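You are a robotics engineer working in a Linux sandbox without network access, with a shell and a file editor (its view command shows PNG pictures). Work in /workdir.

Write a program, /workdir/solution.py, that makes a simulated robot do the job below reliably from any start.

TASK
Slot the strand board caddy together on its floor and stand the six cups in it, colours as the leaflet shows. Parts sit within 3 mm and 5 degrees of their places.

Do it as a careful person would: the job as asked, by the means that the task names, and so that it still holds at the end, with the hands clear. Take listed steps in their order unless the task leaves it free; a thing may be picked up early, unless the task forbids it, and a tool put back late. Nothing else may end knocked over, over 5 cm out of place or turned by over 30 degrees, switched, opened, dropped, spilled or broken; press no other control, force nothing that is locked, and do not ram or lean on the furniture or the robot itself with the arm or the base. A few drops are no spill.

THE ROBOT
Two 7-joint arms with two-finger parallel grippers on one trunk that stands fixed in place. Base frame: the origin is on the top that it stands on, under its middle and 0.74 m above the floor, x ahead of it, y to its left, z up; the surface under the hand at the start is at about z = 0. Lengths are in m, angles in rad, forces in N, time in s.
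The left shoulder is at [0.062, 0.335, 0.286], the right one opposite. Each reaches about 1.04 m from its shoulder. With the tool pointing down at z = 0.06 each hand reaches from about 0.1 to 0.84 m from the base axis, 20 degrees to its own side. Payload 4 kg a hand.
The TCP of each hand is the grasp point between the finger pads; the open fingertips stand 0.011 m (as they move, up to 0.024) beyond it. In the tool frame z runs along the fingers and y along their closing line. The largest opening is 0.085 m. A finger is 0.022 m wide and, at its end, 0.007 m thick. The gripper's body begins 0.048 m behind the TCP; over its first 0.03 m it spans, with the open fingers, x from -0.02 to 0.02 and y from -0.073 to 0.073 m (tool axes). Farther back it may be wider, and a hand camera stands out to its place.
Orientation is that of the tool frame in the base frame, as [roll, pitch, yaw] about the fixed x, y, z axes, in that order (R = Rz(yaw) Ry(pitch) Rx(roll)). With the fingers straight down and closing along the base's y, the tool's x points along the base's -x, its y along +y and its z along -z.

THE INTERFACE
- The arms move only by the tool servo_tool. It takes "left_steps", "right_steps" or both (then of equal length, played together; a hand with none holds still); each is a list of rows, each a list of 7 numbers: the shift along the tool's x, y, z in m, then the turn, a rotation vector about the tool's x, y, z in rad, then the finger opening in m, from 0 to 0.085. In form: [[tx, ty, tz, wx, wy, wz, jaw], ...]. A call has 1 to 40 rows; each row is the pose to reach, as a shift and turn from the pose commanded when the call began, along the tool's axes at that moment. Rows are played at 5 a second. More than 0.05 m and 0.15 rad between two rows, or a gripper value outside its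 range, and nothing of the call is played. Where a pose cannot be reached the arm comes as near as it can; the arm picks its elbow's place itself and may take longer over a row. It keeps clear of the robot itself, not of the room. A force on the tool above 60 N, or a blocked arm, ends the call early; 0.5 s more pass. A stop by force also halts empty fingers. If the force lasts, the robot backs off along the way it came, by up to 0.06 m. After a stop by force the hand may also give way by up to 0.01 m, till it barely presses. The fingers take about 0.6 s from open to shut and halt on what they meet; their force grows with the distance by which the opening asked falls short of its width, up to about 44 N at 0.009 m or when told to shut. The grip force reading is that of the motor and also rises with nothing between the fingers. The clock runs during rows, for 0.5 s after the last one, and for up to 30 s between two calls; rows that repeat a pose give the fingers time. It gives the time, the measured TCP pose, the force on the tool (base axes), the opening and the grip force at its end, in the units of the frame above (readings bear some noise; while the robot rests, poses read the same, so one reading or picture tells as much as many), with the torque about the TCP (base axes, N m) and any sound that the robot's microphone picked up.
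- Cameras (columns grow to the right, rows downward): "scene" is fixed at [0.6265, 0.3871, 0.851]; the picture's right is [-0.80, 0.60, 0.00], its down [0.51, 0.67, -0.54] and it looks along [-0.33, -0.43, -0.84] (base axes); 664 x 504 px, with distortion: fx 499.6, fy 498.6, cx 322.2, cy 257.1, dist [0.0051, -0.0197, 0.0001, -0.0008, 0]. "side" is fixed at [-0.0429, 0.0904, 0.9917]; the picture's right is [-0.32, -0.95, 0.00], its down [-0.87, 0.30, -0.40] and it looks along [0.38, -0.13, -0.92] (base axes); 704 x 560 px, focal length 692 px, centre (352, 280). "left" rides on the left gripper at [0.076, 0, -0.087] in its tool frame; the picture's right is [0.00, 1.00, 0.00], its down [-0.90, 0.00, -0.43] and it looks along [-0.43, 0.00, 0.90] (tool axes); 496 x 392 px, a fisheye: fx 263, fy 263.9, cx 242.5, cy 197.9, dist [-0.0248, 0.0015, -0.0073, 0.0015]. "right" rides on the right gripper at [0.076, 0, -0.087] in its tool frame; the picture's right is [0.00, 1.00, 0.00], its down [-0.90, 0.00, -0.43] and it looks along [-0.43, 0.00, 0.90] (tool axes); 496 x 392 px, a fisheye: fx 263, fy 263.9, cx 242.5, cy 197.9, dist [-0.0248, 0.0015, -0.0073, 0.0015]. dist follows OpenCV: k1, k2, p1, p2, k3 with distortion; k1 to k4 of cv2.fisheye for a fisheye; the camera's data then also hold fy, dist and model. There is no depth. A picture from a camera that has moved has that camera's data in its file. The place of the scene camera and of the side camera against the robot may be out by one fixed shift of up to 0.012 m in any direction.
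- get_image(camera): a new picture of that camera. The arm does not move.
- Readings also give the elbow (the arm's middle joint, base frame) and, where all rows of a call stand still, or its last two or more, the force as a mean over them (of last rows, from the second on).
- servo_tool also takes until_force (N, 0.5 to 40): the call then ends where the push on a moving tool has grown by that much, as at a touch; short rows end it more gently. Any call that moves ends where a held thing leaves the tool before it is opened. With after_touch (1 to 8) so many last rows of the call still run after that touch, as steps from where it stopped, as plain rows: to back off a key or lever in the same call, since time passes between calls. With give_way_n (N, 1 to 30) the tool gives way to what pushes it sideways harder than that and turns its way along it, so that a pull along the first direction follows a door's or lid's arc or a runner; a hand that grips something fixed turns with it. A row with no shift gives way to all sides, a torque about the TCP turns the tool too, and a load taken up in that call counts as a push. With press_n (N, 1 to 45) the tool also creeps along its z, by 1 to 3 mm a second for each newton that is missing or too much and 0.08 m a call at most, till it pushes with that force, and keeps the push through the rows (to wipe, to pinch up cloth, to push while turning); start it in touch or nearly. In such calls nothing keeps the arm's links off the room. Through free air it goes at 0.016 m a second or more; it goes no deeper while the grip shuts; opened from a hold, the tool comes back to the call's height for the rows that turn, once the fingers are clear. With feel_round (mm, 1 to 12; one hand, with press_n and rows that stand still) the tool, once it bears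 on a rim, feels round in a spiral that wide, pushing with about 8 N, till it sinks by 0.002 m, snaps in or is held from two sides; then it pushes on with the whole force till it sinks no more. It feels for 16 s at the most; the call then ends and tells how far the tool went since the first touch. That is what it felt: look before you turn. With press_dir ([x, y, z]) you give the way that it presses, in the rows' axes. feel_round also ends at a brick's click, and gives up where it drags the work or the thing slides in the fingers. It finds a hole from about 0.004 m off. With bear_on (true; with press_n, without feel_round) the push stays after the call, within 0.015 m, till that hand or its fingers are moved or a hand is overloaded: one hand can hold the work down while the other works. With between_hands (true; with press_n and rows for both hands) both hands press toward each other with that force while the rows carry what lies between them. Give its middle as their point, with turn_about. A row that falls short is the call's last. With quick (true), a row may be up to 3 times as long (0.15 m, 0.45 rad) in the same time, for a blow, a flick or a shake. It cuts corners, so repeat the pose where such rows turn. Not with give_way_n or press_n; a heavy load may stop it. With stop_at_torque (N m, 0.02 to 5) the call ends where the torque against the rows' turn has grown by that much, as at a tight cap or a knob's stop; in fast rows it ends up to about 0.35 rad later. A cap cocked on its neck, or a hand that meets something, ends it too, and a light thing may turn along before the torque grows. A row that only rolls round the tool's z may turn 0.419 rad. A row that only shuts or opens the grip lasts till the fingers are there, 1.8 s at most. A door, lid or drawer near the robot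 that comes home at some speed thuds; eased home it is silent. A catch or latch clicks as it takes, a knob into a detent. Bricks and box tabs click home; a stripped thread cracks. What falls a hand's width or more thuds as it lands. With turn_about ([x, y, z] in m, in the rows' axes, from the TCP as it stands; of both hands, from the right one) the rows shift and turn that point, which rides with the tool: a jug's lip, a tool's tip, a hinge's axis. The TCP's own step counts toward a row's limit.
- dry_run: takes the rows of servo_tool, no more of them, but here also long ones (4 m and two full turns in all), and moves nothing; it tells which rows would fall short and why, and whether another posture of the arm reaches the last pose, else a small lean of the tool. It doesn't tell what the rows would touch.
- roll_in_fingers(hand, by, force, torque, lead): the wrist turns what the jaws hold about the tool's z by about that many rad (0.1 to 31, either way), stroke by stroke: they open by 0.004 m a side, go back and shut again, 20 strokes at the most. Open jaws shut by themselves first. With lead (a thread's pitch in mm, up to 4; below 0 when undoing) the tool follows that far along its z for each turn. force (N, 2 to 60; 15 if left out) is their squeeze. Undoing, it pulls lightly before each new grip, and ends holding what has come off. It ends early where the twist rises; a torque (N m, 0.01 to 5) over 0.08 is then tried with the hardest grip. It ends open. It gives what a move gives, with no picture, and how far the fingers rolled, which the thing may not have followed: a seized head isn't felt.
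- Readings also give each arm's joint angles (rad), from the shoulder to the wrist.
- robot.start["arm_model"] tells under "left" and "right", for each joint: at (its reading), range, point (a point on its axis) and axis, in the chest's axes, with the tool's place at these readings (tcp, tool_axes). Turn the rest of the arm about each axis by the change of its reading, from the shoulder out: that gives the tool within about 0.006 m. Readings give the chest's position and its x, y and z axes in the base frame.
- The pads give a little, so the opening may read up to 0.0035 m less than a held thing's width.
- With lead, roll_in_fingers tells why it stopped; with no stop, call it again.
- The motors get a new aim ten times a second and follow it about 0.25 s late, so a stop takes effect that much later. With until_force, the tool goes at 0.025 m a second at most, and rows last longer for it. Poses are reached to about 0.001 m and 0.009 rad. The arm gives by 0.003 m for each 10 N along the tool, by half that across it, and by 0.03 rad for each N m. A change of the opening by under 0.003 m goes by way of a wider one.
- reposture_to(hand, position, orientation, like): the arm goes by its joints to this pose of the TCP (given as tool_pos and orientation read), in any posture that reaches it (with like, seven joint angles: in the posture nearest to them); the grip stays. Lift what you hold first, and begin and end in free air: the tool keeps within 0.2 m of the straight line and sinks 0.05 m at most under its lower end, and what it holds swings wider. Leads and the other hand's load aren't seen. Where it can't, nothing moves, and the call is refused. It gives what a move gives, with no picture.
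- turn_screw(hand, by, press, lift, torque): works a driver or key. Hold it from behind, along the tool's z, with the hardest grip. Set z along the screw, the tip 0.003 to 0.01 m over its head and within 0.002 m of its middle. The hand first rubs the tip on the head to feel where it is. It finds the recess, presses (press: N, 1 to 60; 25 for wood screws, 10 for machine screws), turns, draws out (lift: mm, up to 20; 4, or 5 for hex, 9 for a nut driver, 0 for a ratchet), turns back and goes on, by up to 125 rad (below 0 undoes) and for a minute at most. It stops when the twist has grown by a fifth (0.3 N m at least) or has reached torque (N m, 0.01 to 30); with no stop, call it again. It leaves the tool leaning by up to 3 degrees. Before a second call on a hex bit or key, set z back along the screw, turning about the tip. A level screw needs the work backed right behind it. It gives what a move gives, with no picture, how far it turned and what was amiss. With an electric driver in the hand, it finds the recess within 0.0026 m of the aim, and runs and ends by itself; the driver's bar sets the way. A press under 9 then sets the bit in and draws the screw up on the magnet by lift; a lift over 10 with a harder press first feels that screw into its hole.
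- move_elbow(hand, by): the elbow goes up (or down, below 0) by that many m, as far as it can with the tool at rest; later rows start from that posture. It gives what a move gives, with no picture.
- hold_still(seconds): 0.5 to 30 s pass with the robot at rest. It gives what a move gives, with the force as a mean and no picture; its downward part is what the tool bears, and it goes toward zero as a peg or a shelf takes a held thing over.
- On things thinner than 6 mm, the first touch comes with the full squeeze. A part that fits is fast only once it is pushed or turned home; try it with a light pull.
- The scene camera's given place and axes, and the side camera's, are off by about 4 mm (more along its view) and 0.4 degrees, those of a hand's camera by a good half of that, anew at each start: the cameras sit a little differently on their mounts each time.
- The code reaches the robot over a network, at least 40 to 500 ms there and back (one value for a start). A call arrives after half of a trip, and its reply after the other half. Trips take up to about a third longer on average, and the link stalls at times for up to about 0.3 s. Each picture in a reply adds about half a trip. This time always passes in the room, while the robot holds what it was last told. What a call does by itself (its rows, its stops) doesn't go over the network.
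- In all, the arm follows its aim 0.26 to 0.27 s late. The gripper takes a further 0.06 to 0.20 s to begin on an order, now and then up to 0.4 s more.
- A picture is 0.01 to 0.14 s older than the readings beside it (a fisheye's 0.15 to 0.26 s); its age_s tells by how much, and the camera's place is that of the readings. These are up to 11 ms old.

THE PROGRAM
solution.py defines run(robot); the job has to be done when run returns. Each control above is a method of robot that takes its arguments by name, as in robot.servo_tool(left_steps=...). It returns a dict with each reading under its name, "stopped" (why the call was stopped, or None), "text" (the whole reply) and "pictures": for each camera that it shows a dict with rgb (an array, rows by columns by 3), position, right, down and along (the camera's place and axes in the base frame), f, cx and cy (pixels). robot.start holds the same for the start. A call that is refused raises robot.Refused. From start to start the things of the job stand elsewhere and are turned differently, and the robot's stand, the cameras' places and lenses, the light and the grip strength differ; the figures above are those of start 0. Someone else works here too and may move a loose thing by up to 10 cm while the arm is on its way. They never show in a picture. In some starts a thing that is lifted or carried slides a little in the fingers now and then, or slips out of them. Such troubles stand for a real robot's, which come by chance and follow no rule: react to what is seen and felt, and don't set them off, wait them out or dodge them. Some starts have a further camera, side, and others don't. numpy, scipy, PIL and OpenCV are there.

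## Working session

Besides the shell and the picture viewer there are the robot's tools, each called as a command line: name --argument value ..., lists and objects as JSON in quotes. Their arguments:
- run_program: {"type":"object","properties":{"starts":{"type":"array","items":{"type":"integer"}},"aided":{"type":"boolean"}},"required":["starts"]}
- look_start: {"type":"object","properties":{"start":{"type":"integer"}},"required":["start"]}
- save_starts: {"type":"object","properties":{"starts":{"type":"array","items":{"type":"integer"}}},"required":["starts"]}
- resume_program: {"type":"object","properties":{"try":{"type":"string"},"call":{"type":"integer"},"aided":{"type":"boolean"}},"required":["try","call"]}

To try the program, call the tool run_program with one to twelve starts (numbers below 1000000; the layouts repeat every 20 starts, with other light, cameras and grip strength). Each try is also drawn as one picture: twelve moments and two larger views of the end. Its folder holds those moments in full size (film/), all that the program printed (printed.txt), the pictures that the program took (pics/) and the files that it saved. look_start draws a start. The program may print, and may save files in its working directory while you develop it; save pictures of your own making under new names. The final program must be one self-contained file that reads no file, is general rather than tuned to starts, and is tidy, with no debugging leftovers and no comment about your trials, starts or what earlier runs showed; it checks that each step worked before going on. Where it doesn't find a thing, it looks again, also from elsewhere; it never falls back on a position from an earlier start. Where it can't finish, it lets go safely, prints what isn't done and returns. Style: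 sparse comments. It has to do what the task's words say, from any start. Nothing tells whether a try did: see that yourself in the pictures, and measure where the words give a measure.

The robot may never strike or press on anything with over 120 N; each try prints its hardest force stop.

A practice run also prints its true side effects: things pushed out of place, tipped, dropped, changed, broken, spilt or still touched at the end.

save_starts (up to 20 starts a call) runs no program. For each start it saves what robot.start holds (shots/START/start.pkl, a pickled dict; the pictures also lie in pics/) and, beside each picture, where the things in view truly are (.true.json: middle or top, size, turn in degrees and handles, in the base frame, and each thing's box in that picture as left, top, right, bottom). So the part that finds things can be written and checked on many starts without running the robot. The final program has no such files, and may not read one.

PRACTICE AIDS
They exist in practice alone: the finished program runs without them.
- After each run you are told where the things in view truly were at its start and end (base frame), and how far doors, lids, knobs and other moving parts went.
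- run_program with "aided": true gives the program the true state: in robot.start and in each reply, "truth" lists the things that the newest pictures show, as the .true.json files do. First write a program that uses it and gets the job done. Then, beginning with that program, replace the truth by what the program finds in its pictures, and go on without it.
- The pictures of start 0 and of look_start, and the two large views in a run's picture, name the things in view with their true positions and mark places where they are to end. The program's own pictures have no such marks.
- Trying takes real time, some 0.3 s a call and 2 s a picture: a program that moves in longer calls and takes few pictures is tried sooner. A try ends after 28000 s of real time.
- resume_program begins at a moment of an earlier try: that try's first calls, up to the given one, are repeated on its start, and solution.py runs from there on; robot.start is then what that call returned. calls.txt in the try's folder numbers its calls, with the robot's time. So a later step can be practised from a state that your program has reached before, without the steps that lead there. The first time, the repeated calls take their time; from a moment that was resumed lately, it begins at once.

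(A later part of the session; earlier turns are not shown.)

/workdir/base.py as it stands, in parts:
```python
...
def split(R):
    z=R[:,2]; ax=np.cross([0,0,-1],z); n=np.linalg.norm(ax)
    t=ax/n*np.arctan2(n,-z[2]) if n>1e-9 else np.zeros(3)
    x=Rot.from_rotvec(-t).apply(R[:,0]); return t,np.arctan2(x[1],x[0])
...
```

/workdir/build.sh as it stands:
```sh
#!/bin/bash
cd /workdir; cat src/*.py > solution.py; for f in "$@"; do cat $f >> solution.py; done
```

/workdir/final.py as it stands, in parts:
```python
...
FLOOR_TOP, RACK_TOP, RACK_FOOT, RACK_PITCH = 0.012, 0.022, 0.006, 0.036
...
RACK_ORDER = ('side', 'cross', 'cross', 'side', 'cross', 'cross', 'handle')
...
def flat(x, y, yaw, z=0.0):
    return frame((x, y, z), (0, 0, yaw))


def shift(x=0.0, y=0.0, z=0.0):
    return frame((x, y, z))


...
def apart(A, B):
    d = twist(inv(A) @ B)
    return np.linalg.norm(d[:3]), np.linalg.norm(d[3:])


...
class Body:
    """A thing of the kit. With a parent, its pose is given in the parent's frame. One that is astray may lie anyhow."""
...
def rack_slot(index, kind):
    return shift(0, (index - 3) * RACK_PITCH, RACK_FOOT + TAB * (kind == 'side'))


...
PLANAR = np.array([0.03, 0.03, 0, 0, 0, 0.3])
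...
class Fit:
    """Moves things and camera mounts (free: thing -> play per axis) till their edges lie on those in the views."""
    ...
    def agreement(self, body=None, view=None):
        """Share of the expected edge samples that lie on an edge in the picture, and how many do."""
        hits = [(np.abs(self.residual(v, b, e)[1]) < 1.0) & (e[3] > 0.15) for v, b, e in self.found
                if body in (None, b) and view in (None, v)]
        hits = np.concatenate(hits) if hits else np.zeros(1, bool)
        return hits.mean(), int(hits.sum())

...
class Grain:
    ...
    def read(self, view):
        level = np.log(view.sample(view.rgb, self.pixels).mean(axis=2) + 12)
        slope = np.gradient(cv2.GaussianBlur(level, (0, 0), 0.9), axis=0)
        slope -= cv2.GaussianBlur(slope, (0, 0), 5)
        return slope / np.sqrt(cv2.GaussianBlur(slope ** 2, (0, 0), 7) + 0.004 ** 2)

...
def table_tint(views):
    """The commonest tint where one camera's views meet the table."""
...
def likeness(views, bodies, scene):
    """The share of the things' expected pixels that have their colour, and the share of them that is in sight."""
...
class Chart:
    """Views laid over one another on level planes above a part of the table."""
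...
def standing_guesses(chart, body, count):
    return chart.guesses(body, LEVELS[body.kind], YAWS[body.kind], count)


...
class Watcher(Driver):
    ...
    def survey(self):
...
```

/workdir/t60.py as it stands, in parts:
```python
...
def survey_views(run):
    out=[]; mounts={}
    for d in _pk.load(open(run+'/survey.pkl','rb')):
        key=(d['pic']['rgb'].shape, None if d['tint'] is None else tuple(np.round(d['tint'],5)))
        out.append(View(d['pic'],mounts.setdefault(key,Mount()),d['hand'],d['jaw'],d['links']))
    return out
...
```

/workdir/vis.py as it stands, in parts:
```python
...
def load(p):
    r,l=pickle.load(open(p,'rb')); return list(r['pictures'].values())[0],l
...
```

View /tmp/m334.png

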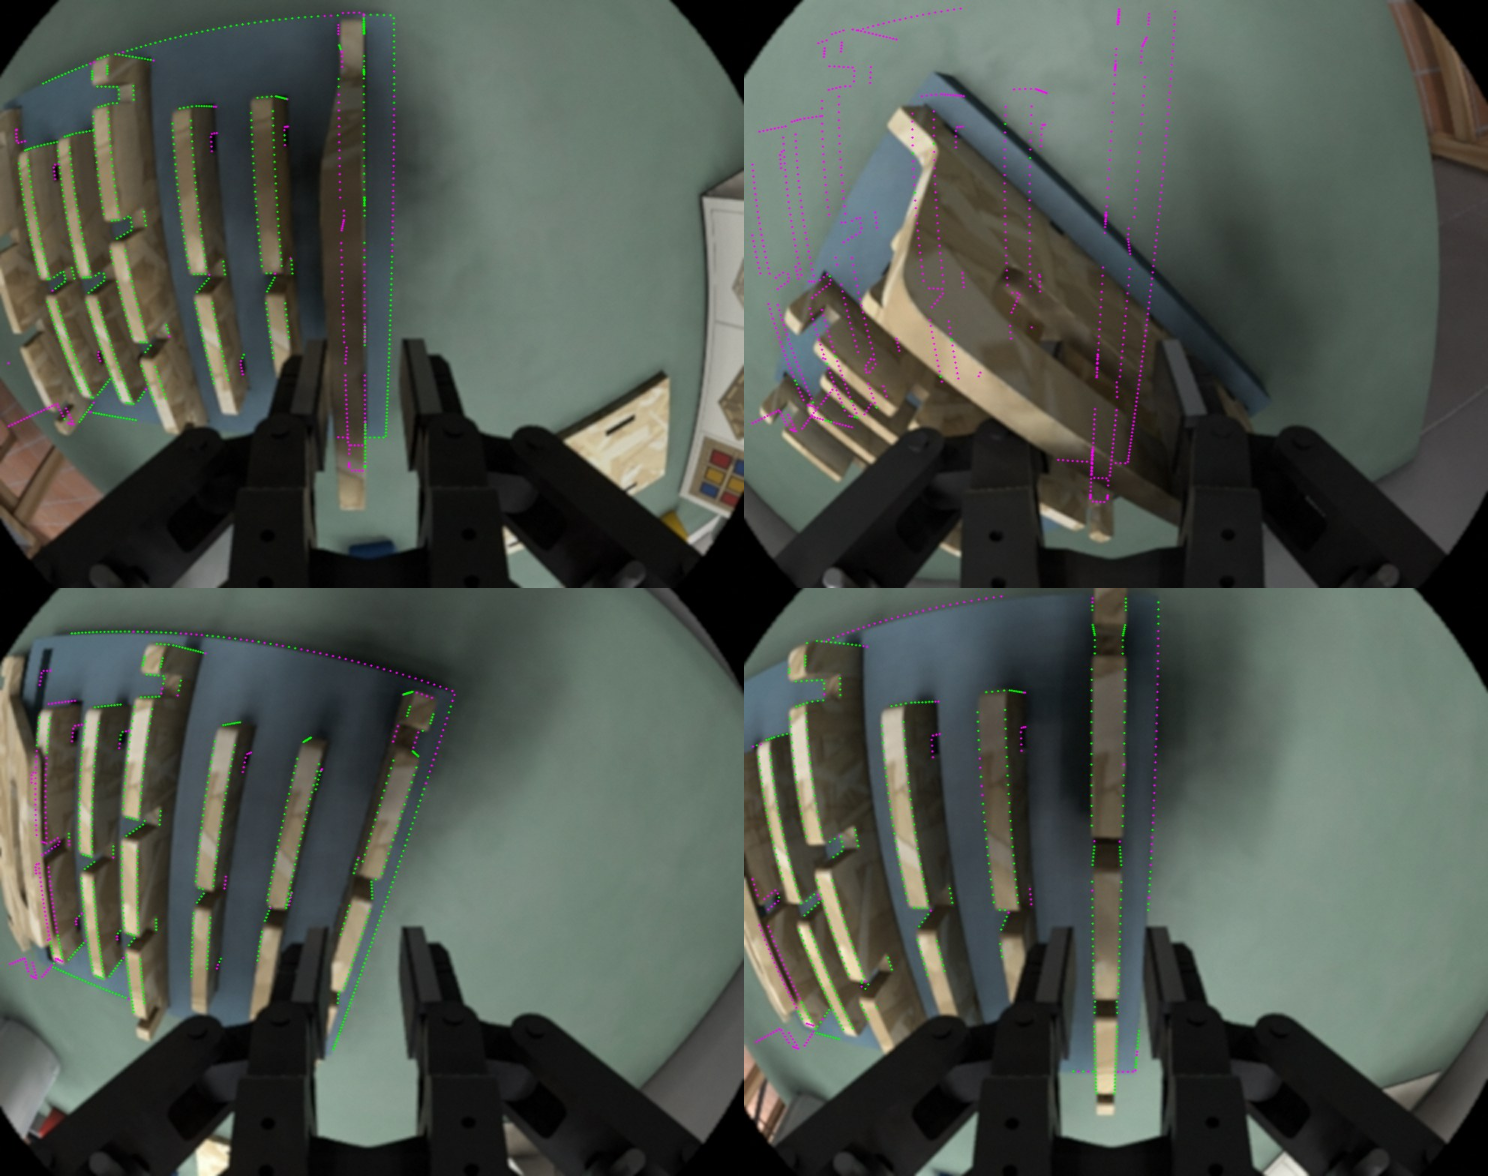

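View /tmp/m334b.png

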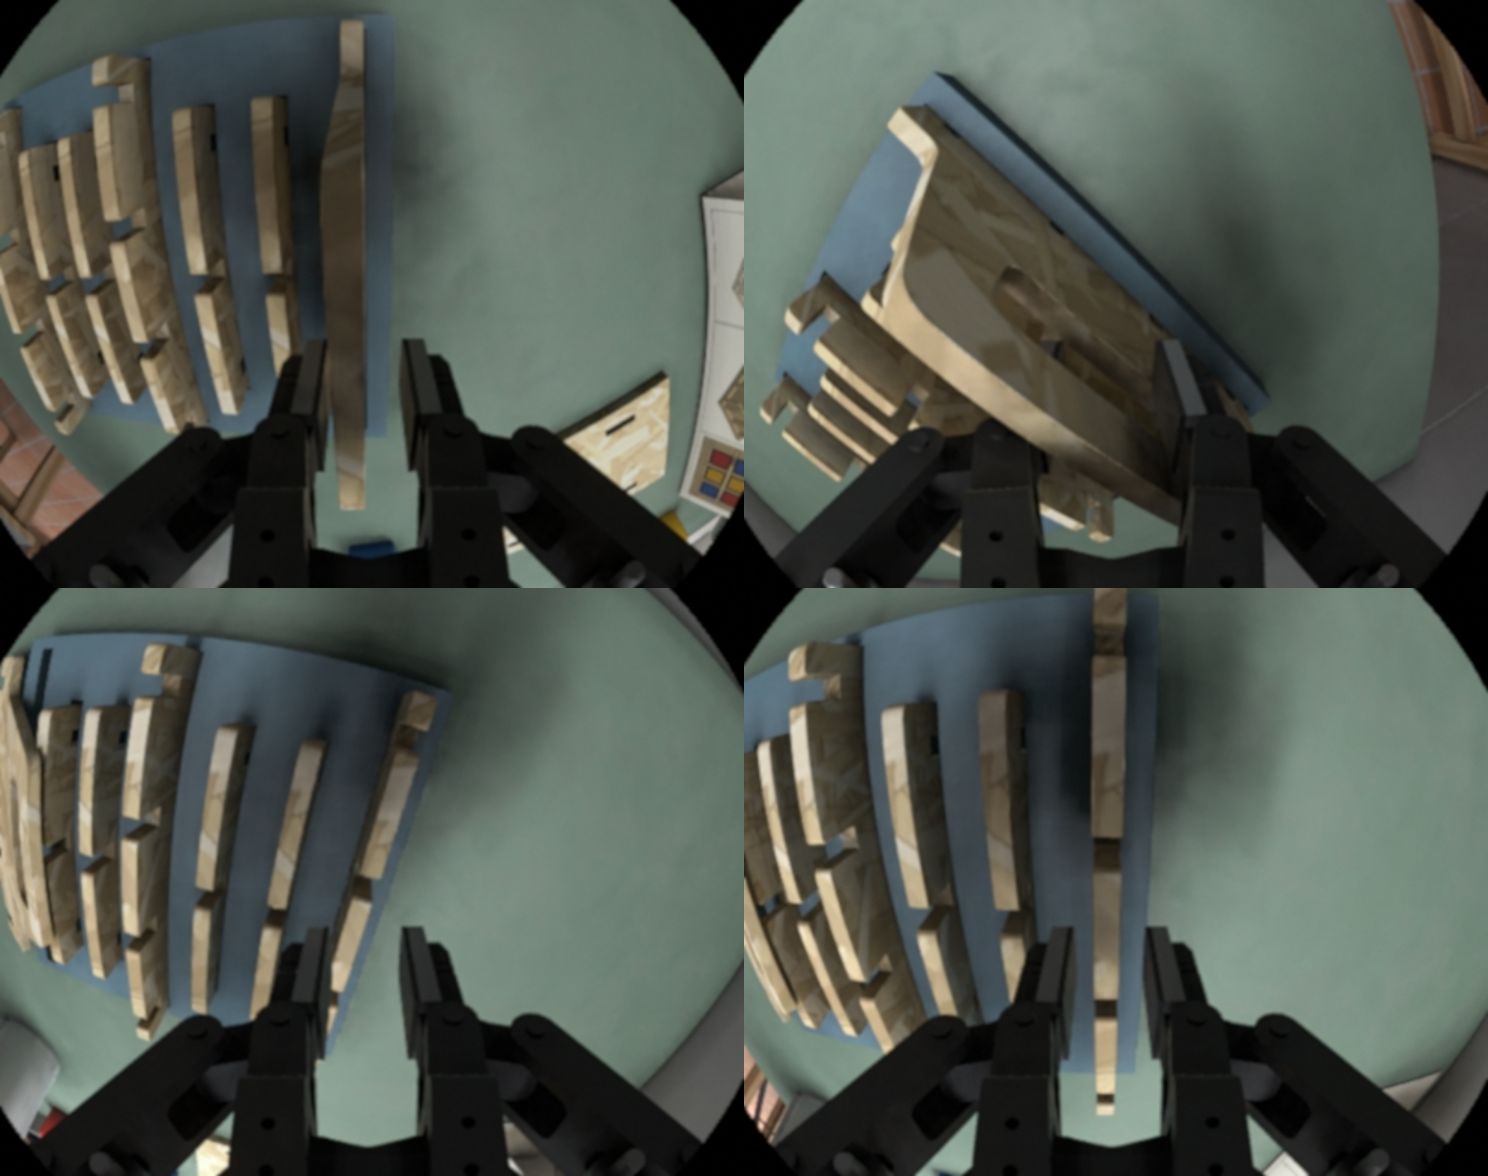

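```bash
cd /workdir && cat src/c_find.py
```

```text
# ---------------------------------------------------------------- finding things

LABELS = ('unseen', 'table', 'rack', 'wood', 'white', 'red', 'yellow', 'blue', 'other')
CELL = 0.004


def robot_mask(view):
    mask = np.zeros(view.rgb.shape[:2], np.uint8)
    back = inv(view.pose)
    for a, b, radius in view.links:
        for p in apply(back, np.linspace(a, b, 16)):
            span = np.linalg.norm(p)
            if span > radius + 0.02 and p[2] > 0.3 * span:
                stretch = 1.1 if view.fisheye else (span / p[2]) ** 1.5
                size = view.focal[0] * stretch * np.tan(np.arcsin((radius + 0.01) / span))
                cv2.circle(mask, np.int32(view.lens(p)).tolist(), int(size), 1, -1)
    if view.hand is not None:
        solids = gripper_solids(view.jaw)
        for corners in solids[:2] + solids[5:]:
            p = apply(back @ view.hand, np.vstack([corners, (corners + np.roll(corners, 1, axis=0)) / 2]))
            cv2.fillConvexPoly(mask, cv2.convexHull(np.int32(view.lens(p))), 1)
    pixels = lattice(*map(np.arange, view.size))
    return (cv2.dilate(mask, np.ones((9, 9))) > 0) | ~view.inside(pixels, 1)


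def tints(view):
    """The smoothed picture, its red and blue against its green, and where it shows nothing of the room."""
    smooth = cv2.GaussianBlur(view.rgb, (0, 0), 0.8)
    level = np.log(smooth + 8)
    return smooth, level[..., ::2] - level[..., 1:2], robot_mask(view) | (smooth.max(axis=2) < 14)


def table_tint(views):
    """The commonest tint where one camera's views meet the table."""
    points = np.array(list(itertools.product(np.arange(0.05, 0.53, 0.015), np.arange(-0.45, 0.45, 0.015), [0])))
    seen = [np.zeros((1, 2))]
    for view in views:
        smooth, tint, unseen = tints(view)
        uv = view.project(points)
        u, v = np.int32(uv[view.inside(uv)]).T
        seen.append(tint[v, u][~unseen[v, u] & (smooth[v, u].max(axis=1) < 248)])
    seen = np.vstack(seen)
    seen = seen[::1 + len(seen) // 1500]
    near = np.linalg.norm(seen[:, None] - seen, axis=2) < 0.04
    return seen[near[near.sum(axis=1).argmax()]].mean(axis=0)


def label(view):
    """Each pixel's index in LABELS; colours are judged against the table's."""
    if view.labels is None:
        smooth, tint, unseen = tints(view)
        a, b = np.moveaxis(tint - view.mount.tint, -1, 0)
        table, red = np.hypot(a + 0.01, b - 0.01) < 0.085, smooth[..., 0]
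        glare = (red > 244) & (a < 0.37) & (b > -0.37)
        usual, brightest = np.percentile(np.r_[red[table & ~unseen & ~glare], 120], (50, 90))
        unseen |= np.where(glare, brightest > 225, (smooth[..., 2] > 246) & (b < 0.26))
        pale = (a > 0.05) & (a < 0.37) & (b > -0.37) & (b < 0.13)
        tests = dict(unseen=unseen, table=table & ~glare, rack=(np.hypot(a + 0.06, b - 0.17) < 0.09) & ~glare,
                     wood=pale & (a - b > 0.17), white=glare | pale & (red > 1.25 * usual),
                     red=(a > 0.4) & (b > 0.1 - 0.25 * a), yellow=(b < -0.37) & (a < 0.45 - 0.15 * b),
                     blue=(b > 0.26) & (a < 0.08))
        view.labels = np.uint8(np.select([tests[name] for name in LABELS[:-1]], range(len(tests)), len(tests)))
    return view.labels


def labels_at(view, points):
    u, v = np.moveaxis(np.clip(np.rint(view.project(points)), 0, view.size - 1).astype(int), -1, 0)
    return label(view)[v, u]


def worth(rest=-1.0, **values):
    return np.array([0] + [values.get(name, rest) for name in LABELS[1:]], np.float32)


LOOKS_LIKE = {'wood': worth(-0.2, wood=1, white=0.8, table=-1), 'rack': worth(-0.6, rack=1, wood=0, white=0),
              'paper': worth(0.45, white=1, table=-1, rack=-1, other=0),
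              **{c: worth(-0.6, table=-1, **{c: 1}) for c in COLOURS}}


def likeness(views, bodies, scene):
    """The share of the things' expected pixels that have their colour, and the share of them that is in sight."""
    corners = np.vstack([apply(b.pose, b.shape.corners) for b in bodies])
    middle = (corners.min(axis=0) + corners.max(axis=0)) / 2
    marks = np.linspace(-1, 1, 50) * np.linalg.norm(corners - middle, axis=1).max()
    everything = bodies + [b for b in scene if b not in bodies]
    planes = np.concatenate([placed_planes(b.shape.planes, b.pose) for b in everything])
    owner = np.concatenate([[i] * len(b.shape.planes) for i, b in enumerate(everything)])
    fits = np.array([LOOKS_LIKE[b.colour] > 0.5 for b in bodies])
    good = seen = sight = 0
    for view in views:
        eye = view.pose[:3, 3]
        points = middle + lattice(marks, marks).reshape(-1, 2) @ np.linalg.svd([middle - eye])[2][1:]
        points = points[np.isfinite(first_hits(eye, points, planes[owner < len(bodies)])[0])]
        labels = labels_at(view, points)
        first = owner[first_hits(eye, points, planes)[1]]
        use = (first < len(bodies)) & (labels > 0)
        good, seen = good + fits[first[use], labels[use]].sum(), seen + use.sum()
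        sight = max(sight, use.sum() / max(len(use), 1))
    return good / max(seen, 1), sight


class Chart:
    """Views laid over one another on level planes above a part of the table."""

    def __init__(self, views, low=(-0.15, -0.95), high=(0.95, 0.85)):
        self.views, self.planes = views, {}
        self.grid = lattice(*(np.arange(a, b, CELL) for a, b in zip(low, high)))

    def evidence(self, z, values):
        if z not in self.planes:
            points = np.dstack([self.grid, np.full(self.grid.shape[:2], z)])
            self.planes[z] = np.array([labels_at(view, points) for view in self.views])
        return values[self.planes[z]].sum(axis=0) / ((self.planes[z] > 0).sum(axis=0) + 0.3).astype(np.float32)

    def bare(self):
        return self.evidence(0.0, worth(-0.25, table=1)) > 0.1

    def plain(self):
        """Where some view shows the table with no edge in it, as small or clear things would have."""
        points, good, seen = np.dstack([self.grid, np.zeros(self.grid.shape[:2])]), 0, 0.3
        for view in self.views:
            level, labels = np.log(cv2.blur(view.rgb.mean(axis=2), (3, 3)) + 8), labels_at(view, points)
            edges = cv2.morphologyEx(view.sample(level, view.project(points)), cv2.MORPH_GRADIENT, np.ones((3, 3)))
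            good, seen = good + ((labels == 1) & (edges < 0.07)), seen + (labels > 0)
        return good > 0.2 * seen

    def covered(self, bodies, margin):
        mask = np.zeros(self.grid.shape[:2], np.uint8)
        for body in bodies:
            corners = apply(body.pose, body.shape.corners)[:, :2]
            outline = corners + margin * unit(corners - body.pose[:2, 3])
            cv2.fillConvexPoly(mask, cv2.convexHull(np.int32((outline - self.grid[0, 0]) / CELL)), 1)
        return mask > 0

    def guesses(self, body, levels, yaws, count):
        """Likely places of a thing that keeps its height and lean: (score, pose), the best first."""
        rest = shift(*-body.pose[:2, 3]) @ body.pose
        size = np.linalg.norm(apply(rest, body.shape.corners)[:, :2], axis=1).max()
        reach = int((size + 0.03) / CELL)
        cells = lattice(*[CELL * np.arange(-reach, reach + 1)] * 2)
        values = LOOKS_LIKE[body.colour]
        maps = [self.evidence(z, values) for z in levels] + [self.evidence(levels[0], worth(0, table=1) - (values > 0.5))]
        planes = placed_planes(body.shape.planes, rest)
        outside = [gaps(planes, np.insert(cells.reshape(-1, 2), 2, z, axis=1)).reshape(cells.shape[:2]) for z in levels]
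        parts = [gap < 0.001 for gap in outside] + [(outside[0] > 0.006) & (outside[0] < 0.026)]
        shares = [0.6 / len(levels)] * len(levels) + [0.4]
        parts = [np.float32(share * part / part.sum()) for share, part in zip(shares, parts)]
        best, best_yaw = np.full(self.grid.shape[:2], -9, np.float32), np.zeros(self.grid.shape[:2])
        for yaw in yaws:
            turn = cv2.getRotationMatrix2D((reach, reach), -np.degrees(yaw), 1)
            score = sum(cv2.filter2D(image, -1, cv2.warpAffine(part, turn, part.shape), borderType=cv2.BORDER_CONSTANT)
                        for image, part in zip(maps, parts))
            best_yaw[score > best], best = yaw, np.maximum(best, score)
        found = []
        for _ in range(count):
            at = np.unravel_index(best.argmax(), best.shape)
            found.append((best[at], flat(*self.grid[at], best_yaw[at]) @ rest))
            best[np.linalg.norm(self.grid - self.grid[at], axis=-1) < 1.2 * size] = -9
        return found


def read_pattern(views, leaflet):
    """The colours in the leaflet's picture from above: two rows of three squares, 37 mm apart."""
    across, up = np.meshgrid(np.arange(-0.23, 0.23, 0.002), np.arange(0.33, -0.02, -0.002))
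    face = apply(leaflet.pose, np.dstack([across, up * 0.5, up * 0.866]))
    readings = []
    for view in views:
        labels = labels_at(view, face)
        shares = np.array([cv2.blur(np.float32(labels == LABELS.index(c)), (7, 7)) for c in COLOURS])
        squares = np.array([np.roll(shares, (-row, -column), axis=(1, 2)) for row in (0, 18) for column in (0, 18, 37)])
        between = np.roll(shares.sum(axis=0), (-9, -9), axis=(0, 1)) + np.roll(shares.sum(axis=0), (-9, -28), axis=(0, 1))
        score = squares.max(axis=1).min(axis=0) - between / 2
        row, column = np.unravel_index(score.argmax(), score.shape)
        reading = tuple(COLOURS[i] for i in squares[:, :, row, column].argmax(axis=1))
        if score.max() > 0.5 and sorted(reading) == sorted(2 * COLOURS):
            readings.append(reading)
    return max(readings, key=readings.count, default=None)


LEVELS = {'floor': [0.011], 'rack': [0.021], 'cup': [0.058, 0.03, 0.005], 'leaflet': [0.002, 0.08]}
YAWS = {'floor': np.arange(-np.pi / 2, np.pi / 2, 0.04), 'rack': np.arange(-np.pi / 4, np.pi / 4, 0.04),
        'cup': np.arange(-np.pi / 4, np.pi / 4, 0.1), 'leaflet': np.arange(-0.28, 0.29, 0.035)}


def standing_guesses(chart, body, count):
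    return chart.guesses(body, LEVELS[body.kind], YAWS[body.kind], count)


class Findings:
    """The kit and its surroundings as the first views show them."""

    def __init__(self, views):
        for mount in {view.mount for view in views}:
            mount.tint = table_tint([view for view in views if view.mount is mount])
        chart = Chart(views)
        self.missing, self.leaflets, self.cups, self.pattern = [], [], [], None
        self.floor = Body('floor', shift(z=FLOOR_TOP))
        self.rack = Body('rack', np.eye(4), colour='rack')
        self.boards = [Body(kind, rack_slot(i, kind), self.rack) for i, kind in enumerate(RACK_ORDER)]
        for body, least in ((self.floor, 0.6), (self.rack, 0.3)):
            score, body.local = standing_guesses(chart, body, 1)[0]
            self.missing += [str(body)] * int(score < least)
        turns = [self.rack.local @ flat(0, 0, k * np.pi / 2) for k in range(4)]
        self.rack.local = max(turns, key=lambda T: likeness(views, [Body('handle', T @ self.boards[-1].local)], [])[0])
        for colour in COLOURS:
            for score, T in standing_guesses(chart, Body('cup', np.eye(4), colour=colour), 2):
                self.cups.append(Body('cup', T, colour=colour))
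                self.missing += [f'{colour} cup'] * int(score < 0.42 or likeness(views, self.cups[-1:], [])[0] < 0.55)
        for score, T in standing_guesses(chart, Body('leaflet', flat(0, 0, -np.pi / 2), colour='paper'), 3):
            leaflet = Body('leaflet', T, colour='paper')
            new = all(apart(T, b.pose)[0] > 0.4 for b in self.leaflets)
            if new and score > 0.2 and likeness(views, [leaflet], [])[0] > 0.42:
                self.leaflets.append(leaflet)
                self.pattern = self.pattern or read_pattern(views, leaflet)
        self.missing += ['colour pattern'] * (self.pattern is None)
        bare = chart.bare()
        ahead, left = chart.grid[0, bare.sum(axis=0) > 25, 0], chart.grid[bare.sum(axis=1) > 50, 0, 1]
        self.table = np.array([ahead.max(), left.max()]) - 0.015
        kit = [self.floor, self.rack] + self.cups
        bare = (bare & (chart.plain() | chart.covered(kit, 0.05))) | chart.covered(kit, 0.015)
        self.corner, self.clearance = chart.grid[0, 0], CELL * cv2.distanceTransform(np.uint8(bare), cv2.DIST_L2, 5)

    def bare_round(self, x, y):
        """How far the table is bare round a point, the kit's own parts aside."""
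        cell = np.int32((np.array([x, y]) - self.corner) / CELL)[::-1]
        return self.clearance[tuple(np.clip(cell, 0, np.array(self.clearance.shape) - 1))]
```

```bash
cd /workdir && cat src/b_vision.py; ls runs/*/survey.pkl | wc -l
```

```text
# ---------------------------------------------------------------- pictures

PLANAR = np.array([0.03, 0.03, 0, 0, 0, 0.3])
ROUGH = (0.012, 0.006, 0.003, 0.0012, 0.0008)
FINE = (0.004, 0.002, 0.0012, 0.0008)
MOUNT_PLAY = np.array([0.003, 0.003, 0.003, 0.005, 0.005, 0.005])
CONTRAST = {'lit': (1, 0, 0), 'rack': (-0.5, -1.5, 2), 'wood': (2.2, -1.7, -0.5), 'red': (1, -1, 0),
            'yellow': (0.6, 0.4, -1.1), 'blue': (-1, -0.3, 1.2)}


class Mount:
    """How a camera really sits against its given place."""

    def __init__(self):
        self.local, self.tint = np.eye(4), None


def camera_pose(picture):
    axes = np.array([picture[k] for k in ('right', 'down', 'along')], float).T
    return frame(picture['position'], Rotation.from_matrix(axes).as_rotvec())


class View:
    def __init__(self, picture, mount, hand=None, jaw=0.085, links=()):
        self.mount, self.hand, self.jaw, self.links = mount, hand, jaw, links
        self.data = picture  # LOG
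        self.rgb = np.ascontiguousarray(picture['rgb'][..., :3]).astype(np.float32)
        self.given = camera_pose(picture)
        self.focal = np.array([picture['f'], picture.get('fy', picture['f'])], float)
        self.centre = np.array([picture['cx'], picture['cy']], float)
        self.dist = np.r_[picture.get('dist', []), np.zeros(5)]
        self.fisheye = picture.get('model') == 'fisheye'
        self.size = np.array(self.rgb.shape[1::-1])
        self.labels = None

    @property
    def pose(self):
        return self.given @ self.mount.local

    def lens(self, p):
        x, y, z, k = p[..., 0], p[..., 1], p[..., 2], self.dist
        if self.fisheye:
            r = np.hypot(x, y) + 1e-12
            t = np.minimum(np.arctan2(r, z), 1.45)
            s = t * t
            gain = t * (1 + s * (k[0] + s * (k[1] + s * (k[2] + s * k[3])))) / r
            u, v = x * gain, y * gain
        else:
            u, v = x / np.maximum(z, 1e-3), y / np.maximum(z, 1e-3)
            s = np.minimum(u * u + v * v, 1.0)
            gain = 1 + s * (k[0] + s * (k[1] + s * k[4]))
            u, v = (u * gain + 2 * k[2] * u * v + k[3] * (s + 2 * u * u),
                    v * gain + 2 * k[3] * u * v + k[2] * (s + 2 * v * v))
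        return np.stack([u, v], axis=-1) * self.focal + self.centre

    def project(self, points):
        return self.lens(apply(inv(self.pose), points))

    def inside(self, uv, margin=3):
        ok = np.all((uv > margin) & (uv < self.size - 1 - margin), axis=-1)
        return ok & (np.linalg.norm(uv - self.centre, axis=-1) < 1.0 * self.focal[0] - margin) if self.fisheye else ok

    def sample(self, image, uv):
        grid = np.clip(uv.reshape(len(uv), -1, 2), -9, 9999).astype(np.float32)
        out = cv2.remap(image, grid[..., 0], grid[..., 1], cv2.INTER_LINEAR)
        return out.reshape(uv.shape[:-1] + image.shape[2:])

    def own_hand(self):
        if self.hand is None:
            return np.zeros((0, 8, 4))
        planes = np.delete(gripper(self.jaw)[0], 3, axis=0)
        return placed_planes(planes - [0, 0, 0, 0.0015], self.hand)


def first_hits(eye, points, planes):
    """For rays from the eye (0) through the points (1): where each first meets a solid, which, and on what face."""
    if not len(planes) or not len(points):
        return np.full(len(points), np.inf), np.zeros(len(points), int), np.zeros((len(points), 3))
    rate = ((points - eye) @ planes[..., :3].reshape(-1, 3).T).reshape(len(points), -1, 8)
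    rate[np.abs(rate) < 1e-12] = 1e-12
    t = -(planes[..., :3] @ eye + planes[..., 3]) / rate
    entries = np.where(rate < 0, t, -np.inf)
    enter, leave = entries.max(axis=2), np.where(rate > 0, t, np.inf).min(axis=2)
    enter = np.where((enter < leave) & (enter > 0), enter, np.inf)
    which, rows = enter.argmin(axis=1), np.arange(len(points))
    return enter[rows, which], which, planes[which, entries[rows, which].argmax(axis=1), :3]


def visible_edges(view, body, scene):
    """Edge samples of a body that the view should show: place, tangent, outward way, and which contrast."""
    T, eye = body.pose, view.pose[:3, 3]
    local = body.shape.samples
    point = apply(T, local[:, 0])
    n1, n2 = local[:, 2] @ T[:3, :3].T, local[:, 3] @ T[:3, :3].T
    sight = unit(eye - point)
    f1, f2 = (n1 * sight).sum(axis=1), (n2 * sight).sum(axis=1)
    crease = (f1 > 0) & (f2 > 0)
    first = np.where(crease, n1[:, 2] > n2[:, 2], f1 > 0)[:, None]
    seen, other = np.where(first, n1, n2), np.where(first, n2, n1)
    lit = (seen[:, 2] > 0.8) & (body.colour == 'wood')
    keep = np.where(crease, lit & (other[:, 2] < 0.5), (f1 > 0) | (f2 > 0)) & view.inside(view.project(point), 5)
    local, point, seen, other, lit, crease, sight = (a[keep] for a in (local, point, seen, other, lit, crease, sight))
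    tangent = local[:, 1] @ T[:3, :3].T
    out = unit(np.cross(tangent, sight))
    along_face = other - seen * (other * seen).sum(axis=1, keepdims=True)
    out *= np.where((out * along_face).sum(axis=1) > 0, 1, -1)[:, None]
    bodies = [body] + [b for b in scene if b is not body]
    planes = np.concatenate([placed_planes(b.shape.planes, b.pose) for b in bodies] + [view.own_hand()])
    colour = np.concatenate([[b.colour] * len(b.shape.planes) for b in bodies] + [['hand'] * len(view.own_hand())])
    span = np.linalg.norm(eye - point, axis=1)
    pixel = (span / view.focal[0])[:, None]
    front = 1 - 0.005 / span
    keep = first_hits(eye, point + 0.1 * pixel * out, planes)[0] > front
    t, which, face = first_hits(eye, point + np.maximum(2.5 * pixel, 0.0012) * out, planes)
    alike = np.isfinite(t) & (colour[which] == body.colour)
    keep &= ((t > front) | (crease & alike)) & (~alike | (lit & (face[:, 2] < 0.5)))
    if body.colour == 'wood':
        keep &= ~(np.isfinite(t) & np.isin(colour[which], ('red', 'yellow', 'paper')))
    weights = np.where(lit[:, None], CONTRAST['lit'], CONTRAST[body.colour])
    return local[keep, 0], tangent[keep], out[keep], weights[keep]


def measure_edges(view, body, scene, reach):
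    """Look across each expected edge for the real one, up to reach metres away."""
    local, tangent, out, weights = visible_edges(view, body, scene)
    if not len(local):
        return None
    point = apply(body.pose, local)
    uv = view.project(point)
    along = unit(view.project(point + 1e-4 * tangent) - uv)
    across = along[:, ::-1] * [1, -1]
    outward = ((view.project(point + 1e-4 * out) - uv) * across).sum(axis=1) / 1e-4
    across *= np.sign(outward)[:, None]
    span = np.clip(np.abs(outward) * reach, 2.0, 30.0)
    steps = np.arange(-int(span.max()) - 2, int(span.max()) + 2.1, 0.5)
    line = uv[:, None] + steps[:, None] * across[:, None]
    profile = sum(view.sample(view.rgb, line + k * along[:, None]) for k in (-1, 0, 1)) / 3
    telling = profile[np.arange(len(uv)), :, weights.argmax(axis=1)]
    clipped = np.where(np.abs(steps) < span[:, None] + 1, telling, 255).min(axis=1) > 236
    profile = np.einsum('nsc,nc->ns', profile, weights)
    drop = (profile[:, :-4] + profile[:, 1:-3] - profile[:, 3:-1] - profile[:, 4:]) / 2
    steps = steps[2:-2]
    drop *= view.inside(line[:, 2:-2])
    peak = (drop[:, 1:-1] >= drop[:, :-2]) & (drop[:, 1:-1] > drop[:, 2:])
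    ratio = np.abs(steps[1:-1]) / span[:, None]
    score = np.where(peak & (ratio <= 1), drop[:, 1:-1] * (1 - 0.5 * ratio ** 2), 0)
    rows, best = np.arange(len(uv)), score.argmax(axis=1) + 1
    a, b, c = drop[rows, best - 1], drop[rows, best], drop[rows, best + 1]
    offset = steps[best] + 0.25 * np.clip((a - c) / np.minimum(a - 2 * b + c, -1e-6), -1, 1)
    weight = np.clip((score.max(axis=1) - 5) / 25, 0, 1)
    keep = ~clipped | (weight > 0.15)
    return [a[keep] for a in (local, uv + offset[:, None] * across, across, weight, span)] if keep.any() else None


def lineage(body):
    return [] if body is None else [body] + lineage(getattr(body, 'parent', None))


class Fit:
    """Moves things and camera mounts (free: thing -> play per axis) till their edges lie on those in the views."""

    def __init__(self, views, bodies, scene, free, reaches=(0.006, 0.003, 0.0012, 0.0008)):
        self.free = {thing: np.asarray(play, float) for thing, play in free.items()}
        self.origin = {thing: thing.local for thing in free}
        self.spread = {thing: play.copy() for thing, play in self.free.items()}
        self.found = []
        for reach in reaches:
            found = [(v, b, measure_edges(v, b, scene, reach)) for v in views for b in bodies]
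            self.found = [f for f in found if f[2] is not None]
            for softness in (0.6, 0.35, 0.2, 0.2):
                self.step(softness)

    def residual(self, view, body, edges):
        local, target, across = edges[:3]
        p = apply(inv(view.pose) @ body.pose, local)
        return p, ((view.lens(p) - target) * across).sum(axis=1)

    def step(self, softness):
        things = list(self.free)
        play = np.concatenate([self.free[t] for t in things] + [[0.5]])
        moved = np.concatenate([twist(inv(self.origin[t]) @ t.local) for t in things] + [[0]])
        use = play > 0
        stiff = 1 / np.where(use, play, 1) ** 2
        H, g = np.diag(stiff), stiff * moved
        for view, body, edges in self.found:
            p, r = self.residual(view, body, edges)
            uv = view.lens(p)
            slope = np.stack([((view.lens(p + 1e-5 * e) - uv) * edges[2]).sum(axis=1) / 1e-5 for e in np.eye(3)], axis=1)
            J = np.zeros((len(r), len(play)))
            J[:, -1] = 1
            for i, thing in enumerate(things):
                if thing is view.mount:
                    J[:, 6 * i:6 * i + 6] = -np.c_[slope, np.cross(p, slope)]
                elif thing in lineage(body):
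                    back = inv(thing.pose) @ view.pose
                    way = slope @ back[:3, :3].T
                    J[:, 6 * i:6 * i + 6] = np.c_[way, np.cross(apply(back, p), way)]
            w = edges[3] / (1 + (r / np.maximum(softness * edges[4], 0.5)) ** 2) ** 2 / 0.7 ** 2
            H += (J.T * w) @ J
            g += (J.T * w) @ r
        cover = np.linalg.inv(H[np.ix_(use, use)])
        change, spread = np.zeros(len(play)), np.zeros(len(play))
        change[use], spread[use] = -cover @ g[use], np.sqrt(np.diag(cover))
        for i, thing in enumerate(things):
            thing.local = thing.local @ frame(change[6 * i:6 * i + 3], change[6 * i + 3:6 * i + 6])
            self.spread[thing] = spread[6 * i:6 * i + 6]

    def agreement(self, body=None, view=None):
        """Share of the expected edge samples that lie on an edge in the picture, and how many do."""
        hits = [(np.abs(self.residual(v, b, e)[1]) < 1.0) & (e[3] > 0.15) for v, b, e in self.found
                if body in (None, b) and view in (None, v)]
        hits = np.concatenate(hits) if hits else np.zeros(1, bool)
        return hits.mean(), int(hits.sum())

    def undo(self):
        for thing, local in self.origin.items():
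            thing.local = local
174
```

```bash
cd /workdir && ./build.sh dev_tail.py && cat > t80.py <<'E'
import sys,glob,json,time
exec(open('t60.py').read())
def truth_rack(s):
    for f in glob.glob('shots/%d/pics/*.true.json'%(s%20)):
        for t in json.load(open(f))['things']:
            if t['name']=='handle board': return flat(*t['centre'][:2],np.radians(t['yaw']))@shift(0,-3*RACK_PITCH,0)
runs=sorted(glob.glob('runs/*/survey.pkl'))[::-1]
runs=runs[int(sys.argv[1])::2]
for f in runs:
    run=f.rsplit('/',1)[0]; s=int(run.split('start')[1].split('_')[0])
    try: views=survey_views(run)
    except Exception as e: continue
    for mount in {v.mount for v in views}: mount.tint=table_tint([v for v in views if v.mount is mount])
    tr=truth_rack(s)
    chart=Chart(views,tr[:2,3]-0.3,tr[:2,3]+0.3)
    rack=Body('rack',np.eye(4),colour='rack'); boards=[Body(k,rack_slot(i,k),rack) for i,k in enumerate(RACK_ORDER)]
    sc,T=standing_guesses(chart,rack,1)[0]
    turns=sorted([T@flat(0,0,k*np.pi/2) for k in range(4)],key=lambda T:apart(T,tr)[1])
    a=[];b=[];c=[];d=[];e=[]
    t0=time.time()
    for T in turns:
        rack.local=T; fam=[rack]+boards
        a.append(likeness(views,boards[-1:],[])[0])
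        seen=[v for v in views if likeness([v],fam,[])[1]>0.3]
        fit=Fit(seen,fam,fam,{rack:PLANAR},(0.012,0.006,0.003))
        b.append(fit.agreement()[0]); c.append(likeness(views,fam,[])[0]); d.append(likeness(views,boards[-1:],[])[0]); e.append(apart(rack.local,tr))
    print(run[5:],len(seen),'off %.0f %.2f'%(apart(turns[0],tr)[0]*1000,apart(turns[0],tr)[1]),'-> %.0f %.2f'%(e[0][0]*1000,e[0][1]),'like',np.round(a,2),'ag',np.round(b,2),'fam',np.round(c,2),'h',np.round(d,2),'%.1fs'%(time.time()-t0),flush=True)
E
export OMP_NUM_THREADS=1; (timeout 400 python t80.py 0 > /tmp/a0.txt 2>&1 &  timeout 400 python t80.py 1 > /tmp/a1.txt 2>&1; wait); wc -l /tmp/a?.txt; head -8 /tmp/a0.txt /tmp/a1.txt
```

```text
   46 /tmp/a0.txt
   47 /tmp/a1.txt
   93 total
==> /tmp/a0.txt <==
047_start339 10 off 4 0.03 -> 2 0.00 like [0.79 0.28 0.22 0.53] ag [0.59 0.15 0.14 0.48] fam [0.7  0.43 0.41 0.67] h [0.83 0.28 0.22 0.53] 7.5s
047_start334 7 off 9 0.03 -> 3 0.01 like [0.6  0.27 0.23 0.64] ag [0.51 0.09 0.09 0.41] fam [0.75 0.41 0.46 0.72] h [0.73 0.28 0.26 0.69] 5.4s
047_start329 10 off 8 0.03 -> 3 0.01 like [0.81 0.15 0.14 0.53] ag [0.54 0.12 0.09 0.45] fam [0.75 0.39 0.36 0.72] h [0.84 0.16 0.13 0.53] 7.3s
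047_start325 10 off 4 0.00 -> 1 0.01 like [0.77 0.21 0.11 0.52] ag [0.45 0.13 0.1  0.39] fam [0.72 0.41 0.4  0.69] h [0.77 0.22 0.11 0.52] 7.8s
047_start321 10 off 6 0.00 -> 4 0.00 like [0.8  0.19 0.16 0.46] ag [0.5  0.16 0.14 0.45] fam [0.74 0.41 0.4  0.7 ] h [0.8  0.19 0.14 0.47] 7.7s
047_start307 10 off 4 0.01 -> 3 0.01 like [0.8  0.13 0.15 0.48] ag [0.44 0.11 0.11 0.38] fam [0.76 0.38 0.38 0.73] h [0.85 0.12 0.16 0.5 ] 7.3s
046_start319 9 off 0 0.01 -> 1 0.00 like [0.81 0.21 0.25 0.54] ag [0.64 0.14 0.12 0.54] fam [0.78 0.41 0.42 0.75] h [0.81 0.2  0.24 0.56] 7.2s
046_start317 9 off 0 0.01 -> 2 0.00 like [0.78 0.21 0.13 0.49] ag [0.48 0.1  0.09 0.41] fam [0.68 0.41 0.39 0.66] h [0.77 0.22 0.13 0.5 ] 7.5s

==> /tmp/a1.txt <==
047_start338 10 off 4 0.01 -> 1 0.01 like [0.83 0.17 0.17 0.51] ag [0.46 0.11 0.12 0.4 ] fam [0.78 0.39 0.4  0.71] h [0.85 0.16 0.19 0.51] 7.3s
047_start332 8 off 0 0.01 -> 1 0.00 like [0.82 0.15 0.18 0.51] ag [0.67 0.13 0.13 0.56] fam [0.77 0.39 0.39 0.73] h [0.84 0.13 0.17 0.52] 6.9s
047_start326 8 off 4 0.01 -> 2 0.01 like [0.8  0.3  0.18 0.49] ag [0.56 0.12 0.13 0.39] fam [0.74 0.35 0.38 0.67] h [0.8  0.29 0.19 0.49] 6.5s
047_start324 9 off 4 0.00 -> 2 0.01 like [0.86 0.16 0.2  0.57] ag [0.54 0.11 0.12 0.44] fam [0.73 0.39 0.4  0.69] h [0.86 0.16 0.21 0.57] 7.4s
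047_start320 9 off 6 0.00 -> 1 0.00 like [0.77 0.21 0.27 0.46] ag [0.45 0.13 0.11 0.41] fam [0.7  0.4  0.39 0.66] h [0.82 0.21 0.27 0.5 ] 7.4s
047_start302 9 off 4 0.00 -> 2 0.01 like [0.82 0.16 0.16 0.53] ag [0.64 0.13 0.12 0.53] fam [0.79 0.38 0.37 0.75] h [0.85 0.16 0.15 0.53] 6.8s
046_start318 9 off 0 0.01 -> 2 0.01 like [0.89 0.22 0.21 0.54] ag [0.39 0.13 0.13 0.32] fam [0.75 0.39 0.42 0.7 ] h [0.88 0.22 0.22 0.54] 7.0s
046_start316 9 off 4 0.02 -> 1 0.00 like [0.79 0.21 0.18 0.57] ag [0.39 0.12 0.13 0.34] fam [0.73 0.41 0.4  0.71] h [0.81 0.2  0.18 0.58] 7.4s
```

```bash
cd /workdir && python - <<'E'
import re,numpy as np
rows=[]
for l in open('/tmp/a0.txt').readlines()+open('/tmp/a1.txt').readlines():
    g=[np.array(x.split(),float) for x in re.findall(r'\[([^\]]*)\]',l)]
    if len(g)==4: rows.append((l.split()[0],l.split()[1],l.split()[3],[x[0]-x[1:].max() for x in g]))
M=np.array([r[3] for r in rows])
print(len(M)); print('mean',M.mean(0).round(3),'sd',M.std(0).round(3),'min',M.min(0))
for k in range(4):
    print(k,[(rows[i][0],rows[i][1],rows[i][2],round(M[i,k],2)) for i in np.argsort(M[:,k])[:6]])
E
grep -l "refind rack.* -\?31[0-9][0-9]\.\|refind rack.* -\?15[0-9][0-9]\." runs/*/log.txt; grep -n "RACK\|handle" src/a_geom.py
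```

```text
93
mean [0.275 0.075 0.037 0.292] sd [0.057 0.042 0.01  0.055] min [-0.04 -0.05  0.02  0.04]
0 [('047_start334', '7', '9', np.float64(-0.04)), ('033_start254', '6', '11', np.float64(0.11)), ('033_start263', '9', '4', np.float64(0.13)), ('046_start314', '7', '4', np.float64(0.18)), ('031_start231', '9', '0', np.float64(0.2)), ('046_start310', '10', '6', np.float64(0.2))]
1 [('032_start250', '8', '4', np.float64(-0.05)), ('033_start263', '9', '4', np.float64(-0.01)), ('032_start246', '9', '6', np.float64(0.0)), ('038_start292', '9', '0', np.float64(0.0)), ('032_start253', '10', '9', np.float64(0.01)), ('042_start285', '9', '4', np.float64(0.01))]
2 [('043_start282', '9', '4', np.float64(0.02)), ('045_start282', '9', '4', np.float64(0.02)), ('046_start317', '9', '0', np.float64(0.02)), ('032_start253', '10', '9', np.float64(0.02)), ('046_start316', '9', '4', np.float64(0.02)), ('047_start339', '10', '4', np.float64(0.03))]
3 [('047_start334', '7', '9', np.float64(0.04)), ('033_start263', '9', '4', np.float64(0.15)), ('046_start314', '7', '4', np.float64(0.17)), ('033_start254', '6', '11', np.float64(0.19)), ('031_start231', '9', '0', np.float64(0.21)), ('031_start234', '6', '4', np.float64(0.22))]
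runs/018_start2/log.txt
runs/027_start74/log.txt
runs/047_start334/log.txt
13:FLOOR_TOP, RACK_TOP, RACK_FOOT, RACK_PITCH = 0.012, 0.022, 0.006, 0.036
15:RACK_ORDER = ('side', 'cross', 'cross', 'side', 'cross', 'cross', 'handle')
208:    handle = board_shape(
222:    rack = Shape([box(-0.122, 0.122, -0.126, 0.126, 0, RACK_TOP)], level_ring(rectangle(0, 0, 0.122, 0.126), 0, RACK_TOP))
229:    return dict(side=side, cross=cross, handle=handle, floor=floor, rack=rack, cup=cup, leaflet=leaflet, foot=foot)
269:    return f'{colour} cup' if kind == 'cup' else kind + ' board' * (kind in RACK_ORDER)
283:    return shift(0, (index - 3) * RACK_PITCH, RACK_FOOT + TAB * (kind == 'side'))
```

```bash
cd /workdir && cat > /tmp/v.py <<'E'
exec(open('t60.py').read())
views=survey_views('runs/047_start334')
ims=[cv2.resize(v.rgb.astype(np.uint8)[...,::-1],(400,316)) for v in views]
ims+= [np.zeros_like(ims[0])]*(12-len(ims))
cv2.imwrite('/tmp/s334.png',np.vstack([np.hstack(ims[i:i+4]) for i in (0,4,8)]))
E
python /tmp/v.py
```

```text
(no output)
```

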